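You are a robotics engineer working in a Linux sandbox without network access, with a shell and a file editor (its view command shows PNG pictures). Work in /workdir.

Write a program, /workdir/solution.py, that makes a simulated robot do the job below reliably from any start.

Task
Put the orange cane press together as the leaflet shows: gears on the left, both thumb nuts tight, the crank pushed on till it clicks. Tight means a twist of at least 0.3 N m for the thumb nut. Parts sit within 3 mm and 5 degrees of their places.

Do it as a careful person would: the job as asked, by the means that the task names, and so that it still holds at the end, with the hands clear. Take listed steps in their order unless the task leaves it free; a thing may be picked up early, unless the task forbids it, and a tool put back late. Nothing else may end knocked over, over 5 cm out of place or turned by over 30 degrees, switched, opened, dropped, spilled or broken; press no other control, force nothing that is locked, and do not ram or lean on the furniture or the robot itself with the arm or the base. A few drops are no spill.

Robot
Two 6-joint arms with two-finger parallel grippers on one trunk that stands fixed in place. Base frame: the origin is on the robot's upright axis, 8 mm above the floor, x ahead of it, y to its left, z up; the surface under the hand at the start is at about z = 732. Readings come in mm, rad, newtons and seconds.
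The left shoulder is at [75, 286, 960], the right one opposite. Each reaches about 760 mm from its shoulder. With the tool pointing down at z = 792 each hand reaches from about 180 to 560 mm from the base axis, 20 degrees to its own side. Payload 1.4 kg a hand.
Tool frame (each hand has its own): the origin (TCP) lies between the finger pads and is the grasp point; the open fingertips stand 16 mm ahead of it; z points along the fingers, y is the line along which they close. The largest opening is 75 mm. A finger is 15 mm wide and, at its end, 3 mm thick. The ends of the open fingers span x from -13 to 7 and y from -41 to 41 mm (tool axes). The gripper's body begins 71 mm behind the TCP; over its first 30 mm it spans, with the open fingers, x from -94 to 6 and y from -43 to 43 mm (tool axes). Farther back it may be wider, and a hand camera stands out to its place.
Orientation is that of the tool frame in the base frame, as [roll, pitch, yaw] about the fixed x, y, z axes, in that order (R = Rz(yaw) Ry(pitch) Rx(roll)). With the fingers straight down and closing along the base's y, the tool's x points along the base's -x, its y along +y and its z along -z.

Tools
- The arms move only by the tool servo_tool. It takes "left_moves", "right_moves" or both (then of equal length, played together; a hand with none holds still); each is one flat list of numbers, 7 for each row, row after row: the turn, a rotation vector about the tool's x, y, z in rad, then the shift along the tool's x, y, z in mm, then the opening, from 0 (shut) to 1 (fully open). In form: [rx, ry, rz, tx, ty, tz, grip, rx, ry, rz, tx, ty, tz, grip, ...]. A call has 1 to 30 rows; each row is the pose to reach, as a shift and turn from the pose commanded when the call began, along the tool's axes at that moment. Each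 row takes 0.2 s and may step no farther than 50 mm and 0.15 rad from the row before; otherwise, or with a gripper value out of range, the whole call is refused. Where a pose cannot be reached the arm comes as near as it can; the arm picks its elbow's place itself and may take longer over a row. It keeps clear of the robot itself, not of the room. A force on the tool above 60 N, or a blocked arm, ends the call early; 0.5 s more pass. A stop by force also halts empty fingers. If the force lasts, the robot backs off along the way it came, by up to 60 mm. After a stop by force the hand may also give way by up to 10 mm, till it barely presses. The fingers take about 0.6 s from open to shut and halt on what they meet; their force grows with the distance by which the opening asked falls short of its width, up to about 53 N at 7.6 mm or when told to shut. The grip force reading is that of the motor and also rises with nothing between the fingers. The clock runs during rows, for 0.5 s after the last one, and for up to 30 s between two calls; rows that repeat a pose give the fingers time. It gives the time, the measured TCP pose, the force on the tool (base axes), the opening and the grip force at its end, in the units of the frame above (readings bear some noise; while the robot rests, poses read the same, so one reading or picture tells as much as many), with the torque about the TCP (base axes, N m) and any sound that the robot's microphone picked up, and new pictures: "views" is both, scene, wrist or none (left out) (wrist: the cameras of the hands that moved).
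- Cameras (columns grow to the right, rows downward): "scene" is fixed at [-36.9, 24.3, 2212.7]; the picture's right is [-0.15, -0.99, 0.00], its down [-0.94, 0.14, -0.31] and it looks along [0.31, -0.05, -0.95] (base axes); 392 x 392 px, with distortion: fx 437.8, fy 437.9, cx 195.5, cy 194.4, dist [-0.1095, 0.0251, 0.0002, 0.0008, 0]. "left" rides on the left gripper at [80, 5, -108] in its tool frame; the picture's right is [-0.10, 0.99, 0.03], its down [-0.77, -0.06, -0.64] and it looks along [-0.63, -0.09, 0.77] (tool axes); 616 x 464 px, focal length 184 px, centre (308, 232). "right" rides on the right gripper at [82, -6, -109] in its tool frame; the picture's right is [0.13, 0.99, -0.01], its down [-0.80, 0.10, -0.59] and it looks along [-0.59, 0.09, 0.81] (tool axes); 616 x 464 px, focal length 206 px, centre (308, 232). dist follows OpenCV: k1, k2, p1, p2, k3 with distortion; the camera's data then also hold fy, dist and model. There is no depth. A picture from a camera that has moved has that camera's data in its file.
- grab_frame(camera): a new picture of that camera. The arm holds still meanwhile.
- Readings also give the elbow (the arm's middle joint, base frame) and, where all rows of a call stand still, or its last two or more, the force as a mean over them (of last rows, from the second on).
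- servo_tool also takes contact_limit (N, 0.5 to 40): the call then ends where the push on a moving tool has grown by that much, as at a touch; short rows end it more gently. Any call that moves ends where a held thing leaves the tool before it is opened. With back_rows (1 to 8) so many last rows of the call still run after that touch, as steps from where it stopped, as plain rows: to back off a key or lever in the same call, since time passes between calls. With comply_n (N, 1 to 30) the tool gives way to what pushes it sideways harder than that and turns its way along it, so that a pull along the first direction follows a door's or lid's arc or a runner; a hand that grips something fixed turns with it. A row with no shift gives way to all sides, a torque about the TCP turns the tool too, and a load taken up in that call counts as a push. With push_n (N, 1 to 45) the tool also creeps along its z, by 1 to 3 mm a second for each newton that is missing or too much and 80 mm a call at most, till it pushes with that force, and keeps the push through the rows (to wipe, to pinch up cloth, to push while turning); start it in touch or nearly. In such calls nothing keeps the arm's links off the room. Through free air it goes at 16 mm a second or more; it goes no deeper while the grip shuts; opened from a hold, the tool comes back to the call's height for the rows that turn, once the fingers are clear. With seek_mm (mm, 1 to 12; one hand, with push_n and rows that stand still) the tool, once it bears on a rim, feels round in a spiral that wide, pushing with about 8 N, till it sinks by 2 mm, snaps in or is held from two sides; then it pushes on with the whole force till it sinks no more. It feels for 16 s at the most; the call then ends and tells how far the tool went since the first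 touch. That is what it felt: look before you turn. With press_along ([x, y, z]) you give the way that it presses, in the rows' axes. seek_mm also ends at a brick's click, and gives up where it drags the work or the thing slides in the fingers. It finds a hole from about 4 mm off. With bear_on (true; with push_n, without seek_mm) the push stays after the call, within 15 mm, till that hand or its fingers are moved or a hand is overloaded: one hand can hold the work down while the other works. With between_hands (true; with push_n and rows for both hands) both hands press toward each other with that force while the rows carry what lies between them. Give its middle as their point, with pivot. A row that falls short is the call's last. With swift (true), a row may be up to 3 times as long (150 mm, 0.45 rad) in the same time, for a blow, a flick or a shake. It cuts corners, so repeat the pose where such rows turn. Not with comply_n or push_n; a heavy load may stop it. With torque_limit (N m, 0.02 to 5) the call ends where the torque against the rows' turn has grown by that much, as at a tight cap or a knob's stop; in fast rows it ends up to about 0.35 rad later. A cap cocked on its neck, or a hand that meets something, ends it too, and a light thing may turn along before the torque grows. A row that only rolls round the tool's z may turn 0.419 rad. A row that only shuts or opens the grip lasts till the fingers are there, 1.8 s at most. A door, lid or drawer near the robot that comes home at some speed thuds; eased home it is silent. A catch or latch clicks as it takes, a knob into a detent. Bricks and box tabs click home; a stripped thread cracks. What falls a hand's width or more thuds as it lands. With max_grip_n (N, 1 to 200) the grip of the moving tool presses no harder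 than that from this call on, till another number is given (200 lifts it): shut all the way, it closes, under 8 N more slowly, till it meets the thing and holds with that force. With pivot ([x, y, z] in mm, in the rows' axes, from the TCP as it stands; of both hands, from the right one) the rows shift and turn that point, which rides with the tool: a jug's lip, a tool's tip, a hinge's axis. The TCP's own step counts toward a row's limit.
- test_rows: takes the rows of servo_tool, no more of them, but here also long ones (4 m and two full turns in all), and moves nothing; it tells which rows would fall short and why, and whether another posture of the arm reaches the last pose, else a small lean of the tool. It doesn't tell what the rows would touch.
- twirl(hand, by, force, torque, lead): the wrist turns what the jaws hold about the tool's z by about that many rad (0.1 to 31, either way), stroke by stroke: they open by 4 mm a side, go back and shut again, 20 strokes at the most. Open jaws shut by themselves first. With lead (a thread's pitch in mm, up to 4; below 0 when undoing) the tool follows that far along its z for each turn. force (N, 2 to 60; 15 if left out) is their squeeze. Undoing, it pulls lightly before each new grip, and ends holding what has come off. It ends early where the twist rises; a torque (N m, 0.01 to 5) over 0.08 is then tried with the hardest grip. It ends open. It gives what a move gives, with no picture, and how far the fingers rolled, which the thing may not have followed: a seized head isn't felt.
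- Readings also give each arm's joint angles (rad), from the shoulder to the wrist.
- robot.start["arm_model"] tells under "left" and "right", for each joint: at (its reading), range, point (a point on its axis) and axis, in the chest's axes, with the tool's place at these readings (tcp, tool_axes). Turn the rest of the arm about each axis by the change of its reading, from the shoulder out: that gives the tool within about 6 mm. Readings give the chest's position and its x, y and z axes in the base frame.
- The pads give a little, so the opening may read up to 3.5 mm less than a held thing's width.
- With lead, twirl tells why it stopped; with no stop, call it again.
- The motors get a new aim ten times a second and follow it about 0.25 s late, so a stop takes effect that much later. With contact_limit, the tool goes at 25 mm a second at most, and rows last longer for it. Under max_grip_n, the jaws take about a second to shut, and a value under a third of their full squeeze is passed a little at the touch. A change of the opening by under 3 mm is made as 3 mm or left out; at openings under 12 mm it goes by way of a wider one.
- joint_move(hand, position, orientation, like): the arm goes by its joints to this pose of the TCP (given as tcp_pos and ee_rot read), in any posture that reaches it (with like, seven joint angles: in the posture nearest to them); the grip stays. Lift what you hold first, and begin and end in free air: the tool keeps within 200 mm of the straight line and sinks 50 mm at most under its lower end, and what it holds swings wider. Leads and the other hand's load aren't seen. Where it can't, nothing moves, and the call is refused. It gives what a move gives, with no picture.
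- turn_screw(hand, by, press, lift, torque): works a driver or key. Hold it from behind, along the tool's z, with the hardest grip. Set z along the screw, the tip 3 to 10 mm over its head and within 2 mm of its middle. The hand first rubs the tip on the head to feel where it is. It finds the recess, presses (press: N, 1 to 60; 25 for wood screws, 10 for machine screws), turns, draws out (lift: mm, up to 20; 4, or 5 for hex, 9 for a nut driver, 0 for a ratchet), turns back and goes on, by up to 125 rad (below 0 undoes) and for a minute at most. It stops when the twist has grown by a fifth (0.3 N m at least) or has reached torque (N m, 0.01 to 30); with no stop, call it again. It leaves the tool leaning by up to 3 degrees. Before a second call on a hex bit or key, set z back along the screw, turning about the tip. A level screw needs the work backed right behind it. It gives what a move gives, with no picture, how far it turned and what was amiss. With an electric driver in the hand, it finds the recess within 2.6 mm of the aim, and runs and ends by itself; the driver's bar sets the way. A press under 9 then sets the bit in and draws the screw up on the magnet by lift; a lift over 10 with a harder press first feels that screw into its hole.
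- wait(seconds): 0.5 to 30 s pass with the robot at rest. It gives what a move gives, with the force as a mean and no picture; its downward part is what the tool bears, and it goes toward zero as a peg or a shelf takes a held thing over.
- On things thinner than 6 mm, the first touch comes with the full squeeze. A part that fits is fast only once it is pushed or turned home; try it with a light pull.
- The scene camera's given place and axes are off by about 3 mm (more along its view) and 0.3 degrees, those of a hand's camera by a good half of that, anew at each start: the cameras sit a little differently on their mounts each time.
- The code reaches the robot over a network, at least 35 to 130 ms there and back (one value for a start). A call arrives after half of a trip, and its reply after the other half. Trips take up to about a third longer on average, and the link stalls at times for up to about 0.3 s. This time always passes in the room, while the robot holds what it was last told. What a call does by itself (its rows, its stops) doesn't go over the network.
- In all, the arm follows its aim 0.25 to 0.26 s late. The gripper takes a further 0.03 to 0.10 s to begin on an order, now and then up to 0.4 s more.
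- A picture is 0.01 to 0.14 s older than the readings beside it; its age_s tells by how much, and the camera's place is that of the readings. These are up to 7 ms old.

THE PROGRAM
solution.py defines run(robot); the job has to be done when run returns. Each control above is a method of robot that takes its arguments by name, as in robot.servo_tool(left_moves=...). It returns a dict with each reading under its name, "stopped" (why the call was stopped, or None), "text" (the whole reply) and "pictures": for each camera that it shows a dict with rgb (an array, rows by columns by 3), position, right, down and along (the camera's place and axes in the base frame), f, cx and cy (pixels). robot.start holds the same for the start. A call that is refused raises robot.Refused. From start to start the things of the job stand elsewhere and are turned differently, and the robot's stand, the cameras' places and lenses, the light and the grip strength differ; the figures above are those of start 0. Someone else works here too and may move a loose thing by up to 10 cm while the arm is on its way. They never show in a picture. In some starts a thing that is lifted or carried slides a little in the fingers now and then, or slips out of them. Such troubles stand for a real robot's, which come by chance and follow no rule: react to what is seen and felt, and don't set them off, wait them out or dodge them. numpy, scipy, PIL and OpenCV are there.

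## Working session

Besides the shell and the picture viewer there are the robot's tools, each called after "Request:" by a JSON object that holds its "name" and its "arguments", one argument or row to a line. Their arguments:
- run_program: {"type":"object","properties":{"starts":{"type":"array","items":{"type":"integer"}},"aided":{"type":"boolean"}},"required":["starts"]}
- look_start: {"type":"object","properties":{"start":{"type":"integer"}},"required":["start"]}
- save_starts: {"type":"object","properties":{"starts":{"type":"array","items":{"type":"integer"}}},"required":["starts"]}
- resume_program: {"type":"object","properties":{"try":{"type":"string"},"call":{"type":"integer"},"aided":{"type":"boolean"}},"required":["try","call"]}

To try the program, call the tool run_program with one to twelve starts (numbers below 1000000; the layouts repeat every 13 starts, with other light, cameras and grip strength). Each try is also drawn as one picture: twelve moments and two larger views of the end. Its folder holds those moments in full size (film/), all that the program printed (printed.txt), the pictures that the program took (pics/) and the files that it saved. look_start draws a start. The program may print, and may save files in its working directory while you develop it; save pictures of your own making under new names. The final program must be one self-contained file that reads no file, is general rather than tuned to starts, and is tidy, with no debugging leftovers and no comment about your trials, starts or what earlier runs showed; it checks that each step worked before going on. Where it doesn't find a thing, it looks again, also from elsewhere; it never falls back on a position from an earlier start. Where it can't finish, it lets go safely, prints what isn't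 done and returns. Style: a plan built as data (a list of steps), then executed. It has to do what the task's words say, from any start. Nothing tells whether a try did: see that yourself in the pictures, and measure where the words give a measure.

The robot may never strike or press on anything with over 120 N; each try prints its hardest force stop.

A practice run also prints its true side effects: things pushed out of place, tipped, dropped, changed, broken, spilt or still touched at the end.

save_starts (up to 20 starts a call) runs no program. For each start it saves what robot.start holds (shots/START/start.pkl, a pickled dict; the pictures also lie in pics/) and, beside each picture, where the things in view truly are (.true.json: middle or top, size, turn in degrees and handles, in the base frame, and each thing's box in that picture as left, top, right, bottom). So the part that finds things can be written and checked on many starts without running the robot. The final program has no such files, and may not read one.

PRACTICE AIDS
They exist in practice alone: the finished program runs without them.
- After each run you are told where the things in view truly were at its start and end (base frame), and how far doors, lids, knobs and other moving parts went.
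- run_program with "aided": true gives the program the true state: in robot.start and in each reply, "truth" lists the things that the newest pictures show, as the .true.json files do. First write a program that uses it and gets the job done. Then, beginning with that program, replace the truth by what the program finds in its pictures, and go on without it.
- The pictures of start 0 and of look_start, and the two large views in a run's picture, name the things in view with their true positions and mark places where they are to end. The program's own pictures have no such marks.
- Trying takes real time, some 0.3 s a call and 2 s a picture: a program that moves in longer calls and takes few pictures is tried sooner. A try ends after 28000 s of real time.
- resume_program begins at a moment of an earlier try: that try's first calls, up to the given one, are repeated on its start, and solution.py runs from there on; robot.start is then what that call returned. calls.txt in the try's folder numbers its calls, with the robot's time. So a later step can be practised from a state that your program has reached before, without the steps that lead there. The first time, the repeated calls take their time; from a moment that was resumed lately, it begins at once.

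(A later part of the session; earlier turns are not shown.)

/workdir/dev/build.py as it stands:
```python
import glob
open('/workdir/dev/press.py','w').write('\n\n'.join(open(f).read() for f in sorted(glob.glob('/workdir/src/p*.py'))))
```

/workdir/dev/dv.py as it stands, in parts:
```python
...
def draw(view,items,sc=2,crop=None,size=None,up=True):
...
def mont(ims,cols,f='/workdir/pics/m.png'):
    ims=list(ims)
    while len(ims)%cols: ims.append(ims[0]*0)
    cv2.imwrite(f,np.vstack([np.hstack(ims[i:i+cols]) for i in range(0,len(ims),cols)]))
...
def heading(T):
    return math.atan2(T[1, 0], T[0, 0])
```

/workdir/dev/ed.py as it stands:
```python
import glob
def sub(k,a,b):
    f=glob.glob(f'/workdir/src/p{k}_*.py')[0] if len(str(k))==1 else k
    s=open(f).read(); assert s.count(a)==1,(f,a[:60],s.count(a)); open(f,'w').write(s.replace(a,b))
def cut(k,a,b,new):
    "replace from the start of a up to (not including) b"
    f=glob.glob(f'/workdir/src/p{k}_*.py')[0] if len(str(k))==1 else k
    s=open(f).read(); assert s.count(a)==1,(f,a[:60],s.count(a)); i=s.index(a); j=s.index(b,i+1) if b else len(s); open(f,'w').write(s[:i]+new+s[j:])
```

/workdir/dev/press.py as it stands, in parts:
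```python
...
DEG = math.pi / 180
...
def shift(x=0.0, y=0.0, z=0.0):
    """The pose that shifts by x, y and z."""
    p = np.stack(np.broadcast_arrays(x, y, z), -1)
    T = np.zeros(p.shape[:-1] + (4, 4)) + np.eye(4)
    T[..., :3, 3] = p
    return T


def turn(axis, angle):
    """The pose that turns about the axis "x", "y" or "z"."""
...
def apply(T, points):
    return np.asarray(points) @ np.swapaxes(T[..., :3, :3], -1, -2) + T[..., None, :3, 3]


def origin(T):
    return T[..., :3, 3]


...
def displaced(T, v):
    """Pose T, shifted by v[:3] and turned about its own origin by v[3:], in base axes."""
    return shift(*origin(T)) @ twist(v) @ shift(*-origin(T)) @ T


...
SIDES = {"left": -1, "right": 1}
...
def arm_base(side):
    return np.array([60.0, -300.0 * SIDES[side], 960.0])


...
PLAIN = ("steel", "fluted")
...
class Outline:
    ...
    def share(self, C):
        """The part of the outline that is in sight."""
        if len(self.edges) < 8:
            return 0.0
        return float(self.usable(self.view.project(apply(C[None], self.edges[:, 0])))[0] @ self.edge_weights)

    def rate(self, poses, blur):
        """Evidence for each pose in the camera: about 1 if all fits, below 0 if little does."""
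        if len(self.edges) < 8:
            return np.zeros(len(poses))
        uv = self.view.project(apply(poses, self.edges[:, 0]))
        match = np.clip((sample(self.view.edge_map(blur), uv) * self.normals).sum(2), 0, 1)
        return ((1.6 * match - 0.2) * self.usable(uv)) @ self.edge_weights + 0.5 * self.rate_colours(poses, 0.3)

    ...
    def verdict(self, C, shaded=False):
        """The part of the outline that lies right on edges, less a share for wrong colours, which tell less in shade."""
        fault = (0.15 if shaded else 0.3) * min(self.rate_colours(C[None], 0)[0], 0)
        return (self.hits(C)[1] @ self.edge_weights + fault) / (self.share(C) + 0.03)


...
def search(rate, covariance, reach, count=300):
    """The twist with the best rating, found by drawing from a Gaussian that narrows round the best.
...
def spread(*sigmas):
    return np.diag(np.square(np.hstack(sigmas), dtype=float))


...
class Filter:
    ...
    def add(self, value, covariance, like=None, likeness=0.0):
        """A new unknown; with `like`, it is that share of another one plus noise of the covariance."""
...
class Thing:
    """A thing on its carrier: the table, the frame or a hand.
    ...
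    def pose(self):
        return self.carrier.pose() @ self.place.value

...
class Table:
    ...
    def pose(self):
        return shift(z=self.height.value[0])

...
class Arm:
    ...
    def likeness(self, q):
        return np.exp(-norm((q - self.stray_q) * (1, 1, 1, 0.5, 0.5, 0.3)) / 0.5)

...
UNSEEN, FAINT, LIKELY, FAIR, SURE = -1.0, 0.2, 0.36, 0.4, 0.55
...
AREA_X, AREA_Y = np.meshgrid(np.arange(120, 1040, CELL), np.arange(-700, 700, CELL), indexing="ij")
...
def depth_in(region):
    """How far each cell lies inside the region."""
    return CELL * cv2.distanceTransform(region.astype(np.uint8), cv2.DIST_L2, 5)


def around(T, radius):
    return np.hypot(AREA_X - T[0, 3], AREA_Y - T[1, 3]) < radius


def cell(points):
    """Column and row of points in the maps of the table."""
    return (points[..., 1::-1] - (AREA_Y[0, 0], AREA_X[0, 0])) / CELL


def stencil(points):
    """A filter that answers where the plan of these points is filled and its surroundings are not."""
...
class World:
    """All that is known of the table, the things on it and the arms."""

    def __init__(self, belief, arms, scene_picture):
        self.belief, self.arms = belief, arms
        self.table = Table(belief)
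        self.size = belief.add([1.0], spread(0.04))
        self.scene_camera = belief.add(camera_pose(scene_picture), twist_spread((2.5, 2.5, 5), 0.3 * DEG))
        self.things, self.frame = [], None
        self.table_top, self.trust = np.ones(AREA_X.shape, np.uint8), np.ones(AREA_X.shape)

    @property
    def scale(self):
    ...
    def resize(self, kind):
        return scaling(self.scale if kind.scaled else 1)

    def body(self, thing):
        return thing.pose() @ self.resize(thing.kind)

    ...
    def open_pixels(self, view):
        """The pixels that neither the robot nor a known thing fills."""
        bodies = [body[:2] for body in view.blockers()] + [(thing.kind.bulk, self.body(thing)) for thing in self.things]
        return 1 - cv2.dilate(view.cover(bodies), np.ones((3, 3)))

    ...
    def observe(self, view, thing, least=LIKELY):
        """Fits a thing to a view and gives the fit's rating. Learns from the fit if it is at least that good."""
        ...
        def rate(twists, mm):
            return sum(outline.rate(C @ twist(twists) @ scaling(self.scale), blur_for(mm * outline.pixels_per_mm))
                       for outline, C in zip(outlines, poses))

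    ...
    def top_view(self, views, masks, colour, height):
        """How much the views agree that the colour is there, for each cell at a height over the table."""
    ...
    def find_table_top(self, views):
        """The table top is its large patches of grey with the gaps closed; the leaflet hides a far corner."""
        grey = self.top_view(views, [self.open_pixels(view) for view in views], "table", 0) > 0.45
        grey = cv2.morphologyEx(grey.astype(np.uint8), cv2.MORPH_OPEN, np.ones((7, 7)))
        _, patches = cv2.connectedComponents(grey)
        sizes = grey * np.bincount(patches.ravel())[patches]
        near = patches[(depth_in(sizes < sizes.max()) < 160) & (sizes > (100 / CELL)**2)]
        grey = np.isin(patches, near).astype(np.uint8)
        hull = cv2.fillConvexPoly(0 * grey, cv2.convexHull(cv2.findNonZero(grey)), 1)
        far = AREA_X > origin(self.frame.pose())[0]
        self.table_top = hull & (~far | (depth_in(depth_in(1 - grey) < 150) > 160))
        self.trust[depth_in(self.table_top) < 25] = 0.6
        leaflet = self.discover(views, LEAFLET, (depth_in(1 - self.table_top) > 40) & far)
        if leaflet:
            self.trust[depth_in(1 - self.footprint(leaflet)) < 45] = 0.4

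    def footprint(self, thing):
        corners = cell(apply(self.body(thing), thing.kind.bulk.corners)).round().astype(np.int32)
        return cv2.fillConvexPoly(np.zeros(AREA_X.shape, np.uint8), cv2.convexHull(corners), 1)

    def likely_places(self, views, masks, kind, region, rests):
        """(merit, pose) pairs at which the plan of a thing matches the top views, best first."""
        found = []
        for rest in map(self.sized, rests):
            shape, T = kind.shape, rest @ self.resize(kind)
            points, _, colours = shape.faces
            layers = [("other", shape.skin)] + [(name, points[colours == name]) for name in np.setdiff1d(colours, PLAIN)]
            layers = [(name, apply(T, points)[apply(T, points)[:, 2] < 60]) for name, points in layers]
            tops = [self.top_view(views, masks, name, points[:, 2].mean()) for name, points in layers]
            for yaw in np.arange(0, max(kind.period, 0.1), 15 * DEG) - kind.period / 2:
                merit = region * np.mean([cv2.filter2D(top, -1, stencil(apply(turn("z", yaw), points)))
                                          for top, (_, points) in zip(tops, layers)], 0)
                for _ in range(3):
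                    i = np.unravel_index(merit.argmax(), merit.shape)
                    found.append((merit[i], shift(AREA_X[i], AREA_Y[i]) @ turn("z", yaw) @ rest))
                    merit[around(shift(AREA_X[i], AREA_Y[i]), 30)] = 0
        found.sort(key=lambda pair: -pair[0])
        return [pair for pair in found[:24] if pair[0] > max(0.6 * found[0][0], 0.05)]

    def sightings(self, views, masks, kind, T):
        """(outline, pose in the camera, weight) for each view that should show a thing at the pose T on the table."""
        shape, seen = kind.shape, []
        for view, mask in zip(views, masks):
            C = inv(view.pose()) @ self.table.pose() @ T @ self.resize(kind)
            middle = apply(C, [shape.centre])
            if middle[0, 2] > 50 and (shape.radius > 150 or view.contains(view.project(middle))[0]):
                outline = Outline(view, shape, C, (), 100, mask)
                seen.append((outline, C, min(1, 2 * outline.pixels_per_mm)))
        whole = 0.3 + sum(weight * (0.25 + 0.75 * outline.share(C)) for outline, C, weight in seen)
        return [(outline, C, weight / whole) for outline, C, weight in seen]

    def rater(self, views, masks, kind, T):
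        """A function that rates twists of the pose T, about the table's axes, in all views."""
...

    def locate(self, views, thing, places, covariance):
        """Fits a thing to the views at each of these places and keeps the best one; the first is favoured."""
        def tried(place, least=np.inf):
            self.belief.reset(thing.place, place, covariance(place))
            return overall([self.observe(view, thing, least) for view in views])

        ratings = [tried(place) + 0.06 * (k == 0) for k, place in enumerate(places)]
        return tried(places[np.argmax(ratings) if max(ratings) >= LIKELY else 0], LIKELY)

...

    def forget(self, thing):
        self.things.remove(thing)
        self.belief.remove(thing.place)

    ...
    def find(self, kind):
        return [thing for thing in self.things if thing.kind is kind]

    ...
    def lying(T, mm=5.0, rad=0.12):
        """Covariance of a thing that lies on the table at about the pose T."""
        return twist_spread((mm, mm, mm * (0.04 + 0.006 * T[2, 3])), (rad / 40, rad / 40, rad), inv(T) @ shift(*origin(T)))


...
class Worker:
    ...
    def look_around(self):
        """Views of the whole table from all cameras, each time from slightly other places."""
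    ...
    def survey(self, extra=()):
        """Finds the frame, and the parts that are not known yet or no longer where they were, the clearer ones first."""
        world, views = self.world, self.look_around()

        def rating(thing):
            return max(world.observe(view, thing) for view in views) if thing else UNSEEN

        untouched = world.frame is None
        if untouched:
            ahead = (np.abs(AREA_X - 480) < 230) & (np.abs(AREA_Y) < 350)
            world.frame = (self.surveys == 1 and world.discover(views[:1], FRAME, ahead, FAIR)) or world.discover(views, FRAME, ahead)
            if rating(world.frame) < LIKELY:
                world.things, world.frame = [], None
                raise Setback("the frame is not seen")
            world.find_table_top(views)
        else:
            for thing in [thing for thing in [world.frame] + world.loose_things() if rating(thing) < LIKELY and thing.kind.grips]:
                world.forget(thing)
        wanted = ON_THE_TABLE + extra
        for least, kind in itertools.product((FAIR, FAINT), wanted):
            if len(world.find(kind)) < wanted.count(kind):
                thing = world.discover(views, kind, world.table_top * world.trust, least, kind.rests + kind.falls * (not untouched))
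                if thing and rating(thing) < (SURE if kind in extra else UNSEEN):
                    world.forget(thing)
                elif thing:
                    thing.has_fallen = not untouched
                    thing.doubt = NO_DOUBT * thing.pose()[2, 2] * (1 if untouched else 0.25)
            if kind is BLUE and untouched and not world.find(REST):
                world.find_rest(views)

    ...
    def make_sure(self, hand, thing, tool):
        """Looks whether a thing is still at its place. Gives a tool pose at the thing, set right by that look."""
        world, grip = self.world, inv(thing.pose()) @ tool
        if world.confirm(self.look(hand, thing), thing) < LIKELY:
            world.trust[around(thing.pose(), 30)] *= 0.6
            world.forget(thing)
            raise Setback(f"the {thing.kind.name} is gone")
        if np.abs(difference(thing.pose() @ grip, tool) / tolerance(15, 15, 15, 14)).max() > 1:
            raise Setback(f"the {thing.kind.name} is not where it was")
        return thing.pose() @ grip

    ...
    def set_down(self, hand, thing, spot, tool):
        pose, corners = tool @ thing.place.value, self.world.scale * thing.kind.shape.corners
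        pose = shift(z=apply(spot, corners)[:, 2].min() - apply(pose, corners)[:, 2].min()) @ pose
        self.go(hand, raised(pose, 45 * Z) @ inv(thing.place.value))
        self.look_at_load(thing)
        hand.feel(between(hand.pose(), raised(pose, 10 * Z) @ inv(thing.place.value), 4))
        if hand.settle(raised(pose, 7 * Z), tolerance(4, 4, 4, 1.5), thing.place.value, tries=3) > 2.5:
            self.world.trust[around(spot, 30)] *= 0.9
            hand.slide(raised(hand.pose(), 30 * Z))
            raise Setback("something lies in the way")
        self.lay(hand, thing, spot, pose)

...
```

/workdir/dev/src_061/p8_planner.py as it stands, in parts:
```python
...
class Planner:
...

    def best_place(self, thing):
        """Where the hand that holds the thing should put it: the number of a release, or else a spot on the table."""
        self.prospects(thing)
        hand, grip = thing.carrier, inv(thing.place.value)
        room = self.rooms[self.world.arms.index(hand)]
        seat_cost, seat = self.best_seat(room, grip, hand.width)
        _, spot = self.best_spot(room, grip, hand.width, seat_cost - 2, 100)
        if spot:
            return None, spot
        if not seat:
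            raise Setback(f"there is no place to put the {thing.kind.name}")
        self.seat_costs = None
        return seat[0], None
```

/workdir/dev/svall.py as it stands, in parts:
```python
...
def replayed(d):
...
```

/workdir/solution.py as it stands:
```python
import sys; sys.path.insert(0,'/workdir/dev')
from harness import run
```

Request:
{"name": "run_program", "arguments": {
  "starts": [311,308,324,337],
  "aided": true
}}

```text
start 311: the program ran to its end; ended at 2138 s after 1019 calls; force stops 0; side effects: none; picture: runs/062_start311/film.png
truly, at the start (base frame, mm): juice pan middle [290.0, -346.0, 743.0], turned 78.0 degrees; brass bearing middle [306.0, -183.0, 742.0], turned 15.0 degrees; brass bearing middle [491.0, 55.0, 742.0], turned 93.0 degrees; white bearing middle [314.0, 219.0, 754.0], turned -26.0 degrees; white bearing middle [540.0, -80.0, 754.0], turned 25.0 degrees; black bearing middle [448.0, 204.0, 748.0], turned 130.0 degrees; black bearing middle [393.0, 249.0, 748.0], turned 15.0 degrees; green gear roller middle [530.0, -293.0, 764.0], turned -93.0 degrees; blue gear roller middle [600.0, -310.0, 764.0], turned -97.0 degrees; top plate middle [709.0, -6.0, 746.0], turned 166.0 degrees; thumb nut middle [320.0, -47.0, 739.0], turned -32.0 degrees; thumb nut middle [534.0, 302.0, 739.0], turned 135.0 degrees; press crank middle [351.0, 99.0, 743.0], turned -165.0 degrees; roller rest middle [565.0, -301.0, 739.0], turned -93.0 degrees
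truly, at the end (base frame, mm): juice pan middle [440.0, -99.0, 755.0], turned -93.0 degrees; brass bearing middle [441.0, -40.0, 789.0], turned -93.0 degrees; white bearing middle [435.0, -160.0, 824.0], turned -93.0 degrees; white bearing middle [441.0, -40.0, 824.0], turned 87.0 degrees; black bearing middle [448.0, 204.0, 748.0], turned 130.0 degrees; black bearing middle [393.0, 249.0, 748.0], turned 15.0 degrees; green gear roller middle [439.0, -91.0, 800.0], turned 177.0 degrees; blue gear roller middle [599.0, -310.0, 764.0], turned -114.0 degrees; top plate middle [709.0, -6.0, 746.0], turned 166.0 degrees; thumb nut middle [320.0, -47.0, 739.0], turned -32.0 degrees; thumb nut middle [534.0, 302.0, 739.0], turned 135.0 degrees; press crank middle [351.0, 99.0, 743.0], turned -165.0 degrees

start 308: the program ran to its end; ended at 2017 s after 1047 calls; force stops 0; side effects: none; picture: runs/062_start308/film.png
truly, at the start (base frame, mm): juice pan middle [426.0, 136.0, 742.0], turned -93.0 degrees; brass bearing middle [416.0, -86.0, 741.0], turned 40.0 degrees; brass bearing middle [420.0, -186.0, 741.0], turned 77.0 degrees; white bearing middle [347.0, 337.0, 753.0], turned -119.0 degrees; white bearing middle [565.0, 143.0, 753.0], turned -179.0 degrees; black bearing middle [405.0, 265.0, 747.0], turned -167.0 degrees; black bearing middle [346.0, 240.0, 747.0], turned 87.0 degrees; green gear roller middle [525.0, -278.0, 763.0], turned -87.0 degrees; blue gear roller middle [599.0, -283.0, 763.0], turned -84.0 degrees; top plate middle [676.0, 46.0, 745.0], turned 104.0 degrees; thumb nut middle [385.0, -12.0, 739.0], turned 175.0 degrees; thumb nut middle [437.0, 410.0, 739.0], turned -91.0 degrees; press crank middle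 [392.0, -310.0, 742.0], turned 172.0 degrees
truly, at the end (base frame, mm): juice pan middle [517.0, -74.0, 754.0], turned 93.0 degrees; brass bearing middle [512.0, -16.0, 786.0], turned 94.0 degrees; brass bearing middle [520.0, -130.0, 786.0], turned 94.0 degrees; white bearing middle [520.0, -130.0, 820.0], turned 94.0 degrees; white bearing middle [512.0, -16.0, 820.0], turned -86.0 degrees; black bearing middle [512.0, -16.0, 859.0], turned -86.0 degrees; black bearing middle [520.0, -130.0, 859.0], turned -86.0 degrees; green gear roller middle [516.0, -67.0, 797.0], turned -176.0 degrees; blue gear roller middle [517.0, -78.0, 842.0], turned 4.0 degrees; top plate middle [516.0, -73.0, 891.0], turned 94.0 degrees; thumb nut middle [483.0, -18.0, 893.0], turned -89.0 degrees; thumb nut middle [548.0, -128.0, 893.0], turned -63.0 degrees; press crank middle [525.0, -195.0, 805.0], turned 5.0 degrees

start 324: the program ran to its end; ended at 1594 s after 777 calls; force stops 0; side effects: none; picture: runs/062_start324/film.png
truly, at the start (base frame, mm): juice pan middle [290.0, -346.0, 743.0], turned 78.0 degrees; brass bearing middle [306.0, -183.0, 742.0], turned 15.0 degrees; brass bearing middle [491.0, 55.0, 742.0], turned 93.0 degrees; white bearing middle [314.0, 219.0, 754.0], turned -26.0 degrees; white bearing middle [540.0, -80.0, 754.0], turned 25.0 degrees; black bearing middle [448.0, 204.0, 748.0], turned 130.0 degrees; black bearing middle [393.0, 249.0, 748.0], turned 15.0 degrees; green gear roller middle [530.0, -293.0, 764.0], turned -93.0 degrees; blue gear roller middle [600.0, -310.0, 764.0], turned -97.0 degrees; top plate middle [709.0, -6.0, 746.0], turned 166.0 degrees; thumb nut middle [320.0, -47.0, 739.0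], turned -32.0 degrees; thumb nut middle [534.0, 302.0, 739.0], turned 135.0 degrees; press crank middle [351.0, 99.0, 743.0], turned -165.0 degrees
truly, at the end (base frame, mm): juice pan middle [439.0, -100.0, 755.0], turned -92.0 degrees; brass bearing middle [441.0, -40.0, 789.0], turned -93.0 degrees; brass bearing middle [435.0, -159.0, 789.0], turned 87.0 degrees; white bearing middle [435.0, -160.0, 824.0], turned -93.0 degrees; white bearing middle [441.0, -40.0, 824.0], turned 87.0 degrees; black bearing middle [441.0, -41.0, 865.0], turned 87.0 degrees; green gear roller middle [438.0, -91.0, 800.0], turned 177.0 degrees; blue gear roller middle [437.0, -106.0, 847.0], turned -3.0 degrees; top plate middle [437.0, -101.0, 899.0], turned 87.0 degrees; thumb nut middle [411.0, -39.0, 900.0], turned 55.0 degrees; thumb nut middle [464.0, -161.0, 900.0], turned -74.0 degrees; press crank middle [431.0, -228.0, 808.0], turned -2.0 degrees

start 337: the program ran to its end; ended at 1609 s after 780 calls; force stops 0; side effects: none; picture: runs/062_start337/film.png
truly, at the start (base frame, mm): juice pan middle [290.0, -345.0, 743.0], turned 78.0 degrees; brass bearing middle [306.0, -183.0, 742.0], turned 15.0 degrees; brass bearing middle [491.0, 55.0, 742.0], turned 94.0 degrees; white bearing middle [313.0, 219.0, 754.0], turned -26.0 degrees; white bearing middle [540.0, -80.0, 754.0], turned 25.0 degrees; black bearing middle [448.0, 204.0, 748.0], turned 130.0 degrees; black bearing middle [392.0, 249.0, 748.0], turned 15.0 degrees; green gear roller middle [530.0, -293.0, 764.0], turned -93.0 degrees; blue gear roller middle [600.0, -310.0, 764.0], turned -97.0 degrees; top plate middle [709.0, -6.0, 746.0], turned 166.0 degrees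; thumb nut middle [320.0, -47.0, 739.0], turned -32.0 degrees; thumb nut middle [534.0, 302.0, 739.0], turned 135.0 degrees; press crank middle [351.0, 99.0, 743.0], turned -165.0 degrees; roller rest middle [565.0, -301.0, 739.0], turned -93.0 degrees; press leaflet middle [769.0, -388.0, 863.0], turned -100.0 degrees
truly, at the end (base frame, mm): juice pan middle [439.0, -100.0, 755.0], turned -92.0 degrees; brass bearing middle [434.0, -160.0, 789.0], turned 87.0 degrees; white bearing middle [434.0, -159.0, 824.0], turned -93.0 degrees; black bearing middle [441.0, -40.0, 865.0], turned 87.0 degrees; black bearing middle [434.0, -160.0, 865.0], turned 87.0 degrees; green gear roller middle [437.0, -92.0, 800.0], turned 177.0 degrees; blue gear roller middle [438.0, -107.0, 847.0], turned -3.0 degrees; top plate middle [438.0, -101.0, 899.0], turned 87.0 degrees; thumb nut middle [411.0, -39.0, 900.0], turned 41.0 degrees; thumb nut middle [464.0, -161.0, 900.0], turned -67.0 degrees; press crank middle [431.0, -229.0, 808.0], turned 169.0 degrees
```

```bash
cd /workdir; cp dev/solution_061.py solution.py; for s in 311 324 337; do echo $s; grep -A7 -m2 "blue gear roller t=" runs/062_start$s/log.txt | grep "confirm\|tried\|best_grip\|gone" | cut -c1-150; done; grep -h "^[a-z].*: " runs/062_start3*/log.txt | sort | uniq -c; echo; cat runs/0[4-6]*/log.txt | awk '/ t=.*cpu=/{ $1=""; sub(/ t=.*/,""); sub(/left |right /,""); k=$0} / confirm /{print k":"$3}' | sort -t: -k1,1 -k2,2n | awk -F: '{n[$1]++; if($2>0.15&&$2<0.47) l[$1]=l[$1]" "$2} END{for(k in n) print k,n[k],l[k]}'
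```

```text
311
  [412-412] best_grip right at [ 601. -150.  765.] turn 0 tilt 18
  [414] confirm 0.11 frame 0.63 moved [0. 0. 0. 0. 0. 0.] true [ 428.9 -273.9  730.6]
  [414] tried 0.11 frame 0.63 moved [0. 0. 0. 0. 0. 0.] true [ 428.9 -273.9  730.6]
blue gear roller: the blue gear roller is gone
  [455-455] best_grip right at [ 600. -151.  765.] turn 0 tilt 18
  [457] tried 0.13 frame 0.60 moved [0. 0. 0. 0. 0. 0.] true [ 429.8 -273.   730.7]
blue gear roller: the blue gear roller is gone
324
  [246-246] best_grip right at [ 588. -312.  765.] turn 0 tilt 22
  [248] confirm 0.67 frame 0.67 moved [-0.1 -2.4  0.3  0.   0.  -0.2] true [440.8 -96.5 730.5]
337
  [239-239] best_grip right at [ 589. -314.  766.] turn 0 tilt 21
  [241] confirm 0.62 frame 0.64 moved [ 0.4  0.1  0.   0.   0.  -0.6] true [440.7 -96.8 730. ]
     26 blue gear roller: no blue gear roller is seen
      4 blue gear roller: the blue gear roller is gone
      1 green gear roller: the green gear roller did not go in
      2 juice pan: the juice pan did not sit right
      1 juice pan: the juice pan is not where it was

 brass bearing 104  0.42
 thumb nut 78 
 blue gear roller 49  0.17 0.46
 juice pan 56  0.17 0.19 0.23
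 crank 53 
 green gear roller 47 
 black bearing 108 
 white bearing 106  0.19
 top plate 85  0.28
```

```bash
cd /workdir/dev; cat > w9.py <<'E'
from svall import *
w,truth=replayed('/workdir/runs/062_start311'); W=w.world; w.survey()
views=w.views
for t in W.things:
    if t.kind in(LEAFLET,REST,BLUE,GREEN): print(t.kind.name,origin(t.pose()).round(),round(heading(t.pose())/DEG),[round(float(W.observe(v,t,9)),2) for v in views] if t.kind.grips else '')
print({x['name']:(x['centre'],x['yaw'],x['size']) for x in truth if 'leaf' in x['name']})
im=np.dstack([W.table_top*W.trust*200]*3).astype(np.uint8)
for t in W.things: cv2.polylines(im,[cv2.convexHull(cell(apply(W.body(t),t.kind.bulk.corners)).round().astype(np.int32))],True,(0,0,255))
ims=[cv2.resize(np.ascontiguousarray(im[::-1,::-1]),(440,330))]
for k in (0,4): ims.append(draw(views[k],[(t.kind.shape,W.body(t)) for t in W.find(LEAFLET)+W.find(BLUE)+W.find(GREEN)],3,crop=30,size=(440,330)))
mont(ims,3)
E
python3 w9.py; grep survey ../runs/062_start311/log.txt | head -3 | cut -c1-200
```

```text
leaflet [ 763. -401.  732.] -10 
green gear roller [ 514. -308.  764.] -10 [0.41, 0.5, 0.46, 0.37, 0.45, 0.26, 0.28, 0.28, -1.0]
roller rest [ 550. -314.  732.] -10 
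blue gear roller [ 603. -150.  765.] 176 [0.17, 0.17, 0.16, 0.18, 0.2, 0.14, 0.18, 0.15, 0.09]
{'press leaflet': ([768.0, -388.0, 863.0], -100.0, [420.0, 193.0, 265.0])}
  [6-27] survey scale 1.020 [ 432. -108.  732.] thumb[316 -53] thumb[535 292] top p[705 -19] green[ 514 -308] juice[ 281 -350] black[448 196] black[393 241] crank[376 147] brass[488  46] brass[ 299 -1
  [414-436] survey scale 1.022 [ 431. -108.  732.] thumb[315 -53] thumb[535 291] top p[704 -20] black[447 195] black[393 241] crank[375 147]
  [436-455] survey scale 1.021 [ 431. -109.  732.] thumb[315 -54] thumb[535 290] top p[703 -21] black[447 195] black[393 240] crank[375 146] blue [ 600 -151]
```

View /workdir/pics/m.png

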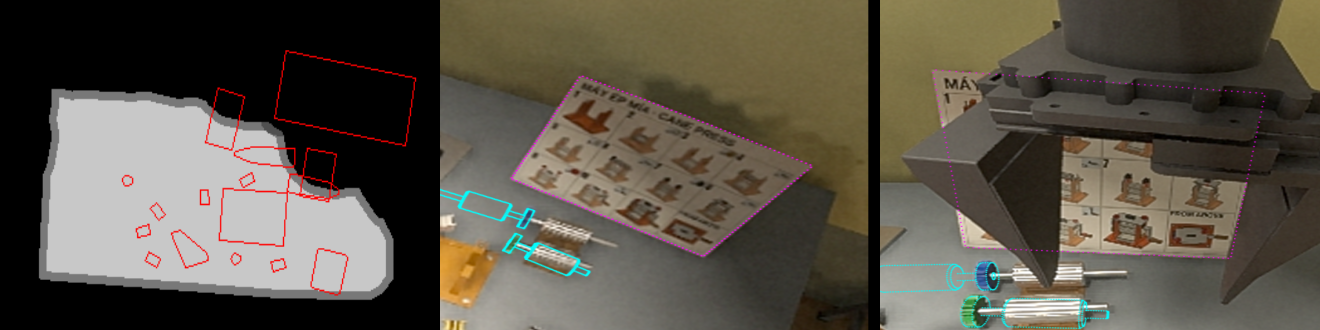

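```bash
cd /workdir/dev; grep -n "trust\|table_top" ../src/*.py | cut -c1-190; python3 - <<'E'
from ed import *
cut(6,'    def likely_places(self','    def sightings(','''    def likely_places(self, views, masks, kind, trust, rests):
        """(merit, trust, pose) of the places at which the plan of a thing matches the top views, best first."""
        found = []
        for rest in map(self.sized, rests):
            shape, T = kind.shape, rest @ self.resize(kind)
            points, _, colours = shape.faces
            layers = [("other", shape.skin)] + [(name, points[colours == name]) for name in np.setdiff1d(colours, PLAIN)]
            layers = [(name, apply(T, points)[apply(T, points)[:, 2] < 60]) for name, points in layers]
            tops = [self.top_view(views, masks, name, points[:, 2].mean()) for name, points in layers]
            for yaw in np.arange(0, max(kind.period, 0.1), 15 * DEG) - kind.period / 2:
                merit = (trust > 0) * np.mean([cv2.filter2D(top, -1, stencil(apply(turn("z", yaw), points)))
                                               for top, (_, points) in zip(tops, layers)], 0)
                peaks = trust * merit * (merit == cv2.dilate(merit, np.ones((13, 13))))
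                for i in zip(*np.unravel_index(np.argpartition(-peaks, 4, axis=None)[:4], peaks.shape)):
                    if peaks[i] > 0:
                        found.append((merit[i], trust[i], shift(AREA_X[i], AREA_Y[i]) @ turn("z", yaw) @ rest))
        return sorted(found, key=lambda place: -place[0] * place[1])

''')
cut(6,'    def best_place(self','    def locate(','''    def best_place(self, views, kind, trust, rests):
        """The rating and the pose of what looks most like a thing of this kind that isn't known yet.

        Faint edges count as well if they fit closely, as a white thing in glare shows no others.
        The rating is weighed with the map of trust; it is below 0 if there is not even a faint likeness.
        """
        masks = [self.open_pixels(view) for view in views]
        slack = 3 + 0.04 * kind.shape.radius
        best, place = -np.inf, None
        for count, (merit, trusted, T) in enumerate(self.likely_places(views, masks, kind, trust, rests)):
            if count >= (20 if best > SURE else 80):
                break
            T = displaced(T, search(self.rater(views, masks, kind, T), spread(slack, slack, 0, 0, 0, 0.1), kind.shape.radius, 60))
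            seen = [(outline, C, weight) for outline, C, weight in self.sightings(views, masks, kind, T) if outline.share(C)]
            bold = sum(weight * outline.rate(C[None], 1)[0] for outline, C, weight in seen)
            faint = sum(weight * outline.share(C) * outline.verdict(C) for outline, C, weight in seen)
            rating = merit / 2 + max(bold, 1.6 * faint - 0.2)
            rating = trusted * rating if rating > FAINT else rating - FAINT
            if rating > best:
                best, place = rating, T
        return best, place

    def discover(self, views, kind, trust, least=0, rests=None):
        rating, place = self.best_place(views, kind, trust, rests or kind.rests)
        if rating <= least:
            return None
        self.things.append(Thing(kind, self.table, self.belief.add(place, self.lying(place))))
        return self.things[-1]

''')
sub(6,'''        self.trust[depth_in(self.table_top) < 25] = 0.6
''','''        in_reach = np.any([around(shift(*arm_base(side)), 820) for side in SIDES], 0) & (far | (hull > 0))
        self.trust = in_reach * np.where(depth_in(self.table_top) < 25, 0.65, 1)
''')
sub(6,'self.trust[depth_in(1 - self.footprint(leaflet)) < 45] = 0.4','self.trust[depth_in(1 - self.footprint(leaflet)) < 45] *= 0.7')
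sub(6,'''"""The table top is its large patches of grey with the gaps closed; the leaflet hides a far corner."""''','''"""The table top is its large patches of grey with the gaps closed; the leaflet hides a far corner.

        Its dim parts may be missed, so finds beyond it are only trusted less.
        """''')
sub(6,'''    def forget(self, thing):
''','''    def distrust(self, T, factor):
        self.trust[around(T, 30)] *= factor

    def forget(self, thing):
''')
sub(9,'world.trust[around(thing.pose(), 30)] *= 0.6','world.distrust(thing.pose(), 0.6)')
sub(9,'self.world.trust[around(spot, 30)] *= 0.9','self.world.distrust(spot, 0.9)')
sub(9,'itertools.product((FAIR, FAINT), wanted)','itertools.product((FAIR, 0), wanted)')
sub(9,'world.table_top * world.trust, least','world.trust, least')
sub(9,'''and thing.kind.grips]:
                world.forget(thing)''','''and thing.kind.grips]:
                world.distrust(thing.pose(), 0.85)
                world.forget(thing)''')
E
python3 build.py; time python3 w9.py; grep -n -B8 -A14 "trust" ../src/p8_planner.py
```

```text
../src/p6_world.py:47:        self.table_top, self.trust = np.ones(AREA_X.shape, np.uint8), np.ones(AREA_X.shape)
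../src/p6_world.py:200:    def find_table_top(self, views):
../src/p6_world.py:210:        self.table_top = hull & (~far | (depth_in(depth_in(1 - grey) < 150) > 160))
../src/p6_world.py:211:        self.trust[depth_in(self.table_top) < 25] = 0.6
../src/p6_world.py:212:        leaflet = self.discover(views, LEAFLET, (depth_in(1 - self.table_top) > 40) & far)
../src/p6_world.py:214:            self.trust[depth_in(1 - self.footprint(leaflet)) < 45] = 0.4
../src/p8_planner.py:234:    kind, bare = thing.kind, world.table_top & (world.trust == 1)
../src/p8_planner.py:340:        costs[sample(depth_in(world.table_top & (AREA_X > 200)), cell(ends)[None])[0] < 40] = np.inf
../src/p9_work.py:59:            world.find_table_top(views)
../src/p9_work.py:66:                thing = world.discover(views, kind, world.table_top * world.trust, least, kind.rests + kind.falls * (not untouched))
../src/p9_work.py:126:            world.trust[around(thing.pose(), 30)] *= 0.6
../src/p9_work.py:190:            self.world.trust[around(spot, 30)] *= 0.9
leaflet [ 762. -401.  732.] -10 
green gear roller [ 521. -309.  766.] -4 [0.46, 0.61, 0.68, 0.63, 0.55, 0.3, 0.43, 0.43, -1.0]
blue gear roller [ 593. -314.  764.] -4 [0.46, 0.56, 0.63, 0.56, 0.48, -1.0, 0.43, 0.48, -1.0]
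roller rest [ 558. -312.  732.] -4 
{'press leaflet': ([768.0, -388.0, 863.0], -100.0, [420.0, 193.0, 265.0])}
226-    x = -PAN_EDGE + (-10 if way @ pan.pose()[:3, 0] > 0 else 20)
227-    y, tilt, roll = grid(np.arange(-24, 25, 12), np.arange(4, 50, 8) * DEG, WRIST_ROLLS)
228-    tips = pan.pose() @ world.sized(tool_pose((x, y, 14), 0, tilt, roll))
229-    return easiest_drag(world, pan, [tips, tips], way, np.abs(y) / 20)
230-
231-
232-def free_spots(world, thing, rests):
233-    """Poses for a thing on bare table in front of the robot, and what each costs."""
234:    kind, bare = thing.kind, world.table_top & (world.trust == 1)
235-    for other in world.things:
236-        if other is not thing:
237-            bare &= 1 - world.footprint(other)
238-    x, y, yaw = grid(np.arange(280, 620, 20), np.arange(-440, 450, 20), np.arange(0, 360, 30) * DEG)
239-    poses, prices = [], []
240-    for rest in map(world.sized, rests):
241-        places = shift(x, y) @ turn("z", yaw) @ shift(*-apply(rest, [kind.shape.centre])[0, :2]) @ rest
242-        spare = sample(depth_in(bare), cell(apply(places, kind.bulk.skin[::4]))).min(1)
243-        costs = np.where(spare > 15, 35 / np.clip(spare, 1, 70), np.inf) + np.hypot(x - 380, y) / 300
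244-        for _ in range(100 if len(rests) < 3 else 48):
245-            i = costs.argmin()
246-            poses.append(world.table.pose() @ places[i])
247-            prices.append(costs[i])
248-            costs[(np.hypot(x - x[i], y - y[i]) < 85) & (yaw == yaw[i])] = np.inf
real	0m23.487s
user	0m26.050s
sys	0m0.268s
```

```bash
cd /workdir/dev; python3 - <<'E'
from ed import *
sub(6,'self.trust = in_reach * np.where','self.odds = in_reach * np.where')
sub(6,'''        self.table_top, self.trust = np.ones(AREA_X.shape, np.uint8), np.ones(AREA_X.shape)
''','''        self.table_top = np.ones(AREA_X.shape, np.uint8)
        self.odds, self.trust = np.ones(AREA_X.shape), np.ones(AREA_X.shape)
''')
sub(6,'''    """All that is known of the table, the things on it and the arms."""''','''    """All that is known of the table, the things on it and the arms.

    The map `odds` tells where parts are likely to lie, and `trust` is lowered where the pictures have misled or may do so.
    """''')
sub(6,'Its dim parts may be missed, so finds beyond it are only trusted less.','Its dim parts may be missed, so parts are looked for beyond it too.')
sub(9,'world.trust, least','world.odds * world.trust, least')
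E
python3 build.py; (OPENBLAS_NUM_THREADS=1 nohup python3 svall.py > sv.out 2>&1; echo done >> sv.out) > /dev/null 2>&1 & sleep 570; wc -l sv.out
```

```text
50 sv.out
```

```bash
cd /workdir/dev; for i in $(seq 112); do grep -q '^done' sv.out && break; sleep 5; done; grep -c " 16   min" sv.out; grep -v " 16   min.* 0.[5-9]" sv.out
```

```text
62
020_start130  16  no truth min white bearing 0.48
037_start133  16   min white bearing 0.47
037_start139  16   min green gear roller 0.49
039_start150  16   min white bearing 0.48
043_start161  16   min white bearing 0.43
043_start168  16   min white bearing 0.33
060_start302  16   min white bearing 0.37
062_start311  16   min white bearing 0.49
done
```

```bash
cd /workdir; cp dev/press.py dev/solution_063.py; cp -r src dev/src_063; cd runs/061_start308; awk '{t[NR]=$2; k[NR]=substr($4,1,1)} END{for(i=3;i<=NR;i++) if(k[i]=="j"&&k[i-1]=="s") printf "%d(%.1f) ", i-1, t[i-1]-t[i-2]; print ""; for(i=500;i<=800;i++){ if(i%50==0) printf "\n%d ",i; printf "%s",k[i]}}' calls.txt
```

```text
3(0.8) 7(1.5) 656(0.8) 730(4.3) 742(1.0) 755(1.0) 958(1.5) 966(1.0) 974(1.1) 

500 sggsssssssgsgssssssgsssggsggssssssssssgsssssssssgs
550 ssssssgssssssssgsssssssssssgssssssssgsssssssgsssss
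600 gssssssssssgsssssssssgssssssssgsssssgssssssssgssss
650 sssgsssjjsssgssssssssssgssssssgssssssssssgssssssss
700 sssgsssssssssssgssssssgssssssssjjssgsssssssjjssgss
750 ssssssjjssgssgsssssgsssggsggssssggsssssssssgssssss
800 s
```

```bash
cd /workdir; cat > dev/cfg.py <<'E'
STEPS=[]
def pre(w,P):
    w.world.scene_view=lambda p:None; w.world.hand_view=lambda h,p:None
    w.look_around()
E
printf "import sys; sys.path.insert(0,'/workdir/dev')\nfrom harness import run\n" > solution.py
```

```text
(no output)
```

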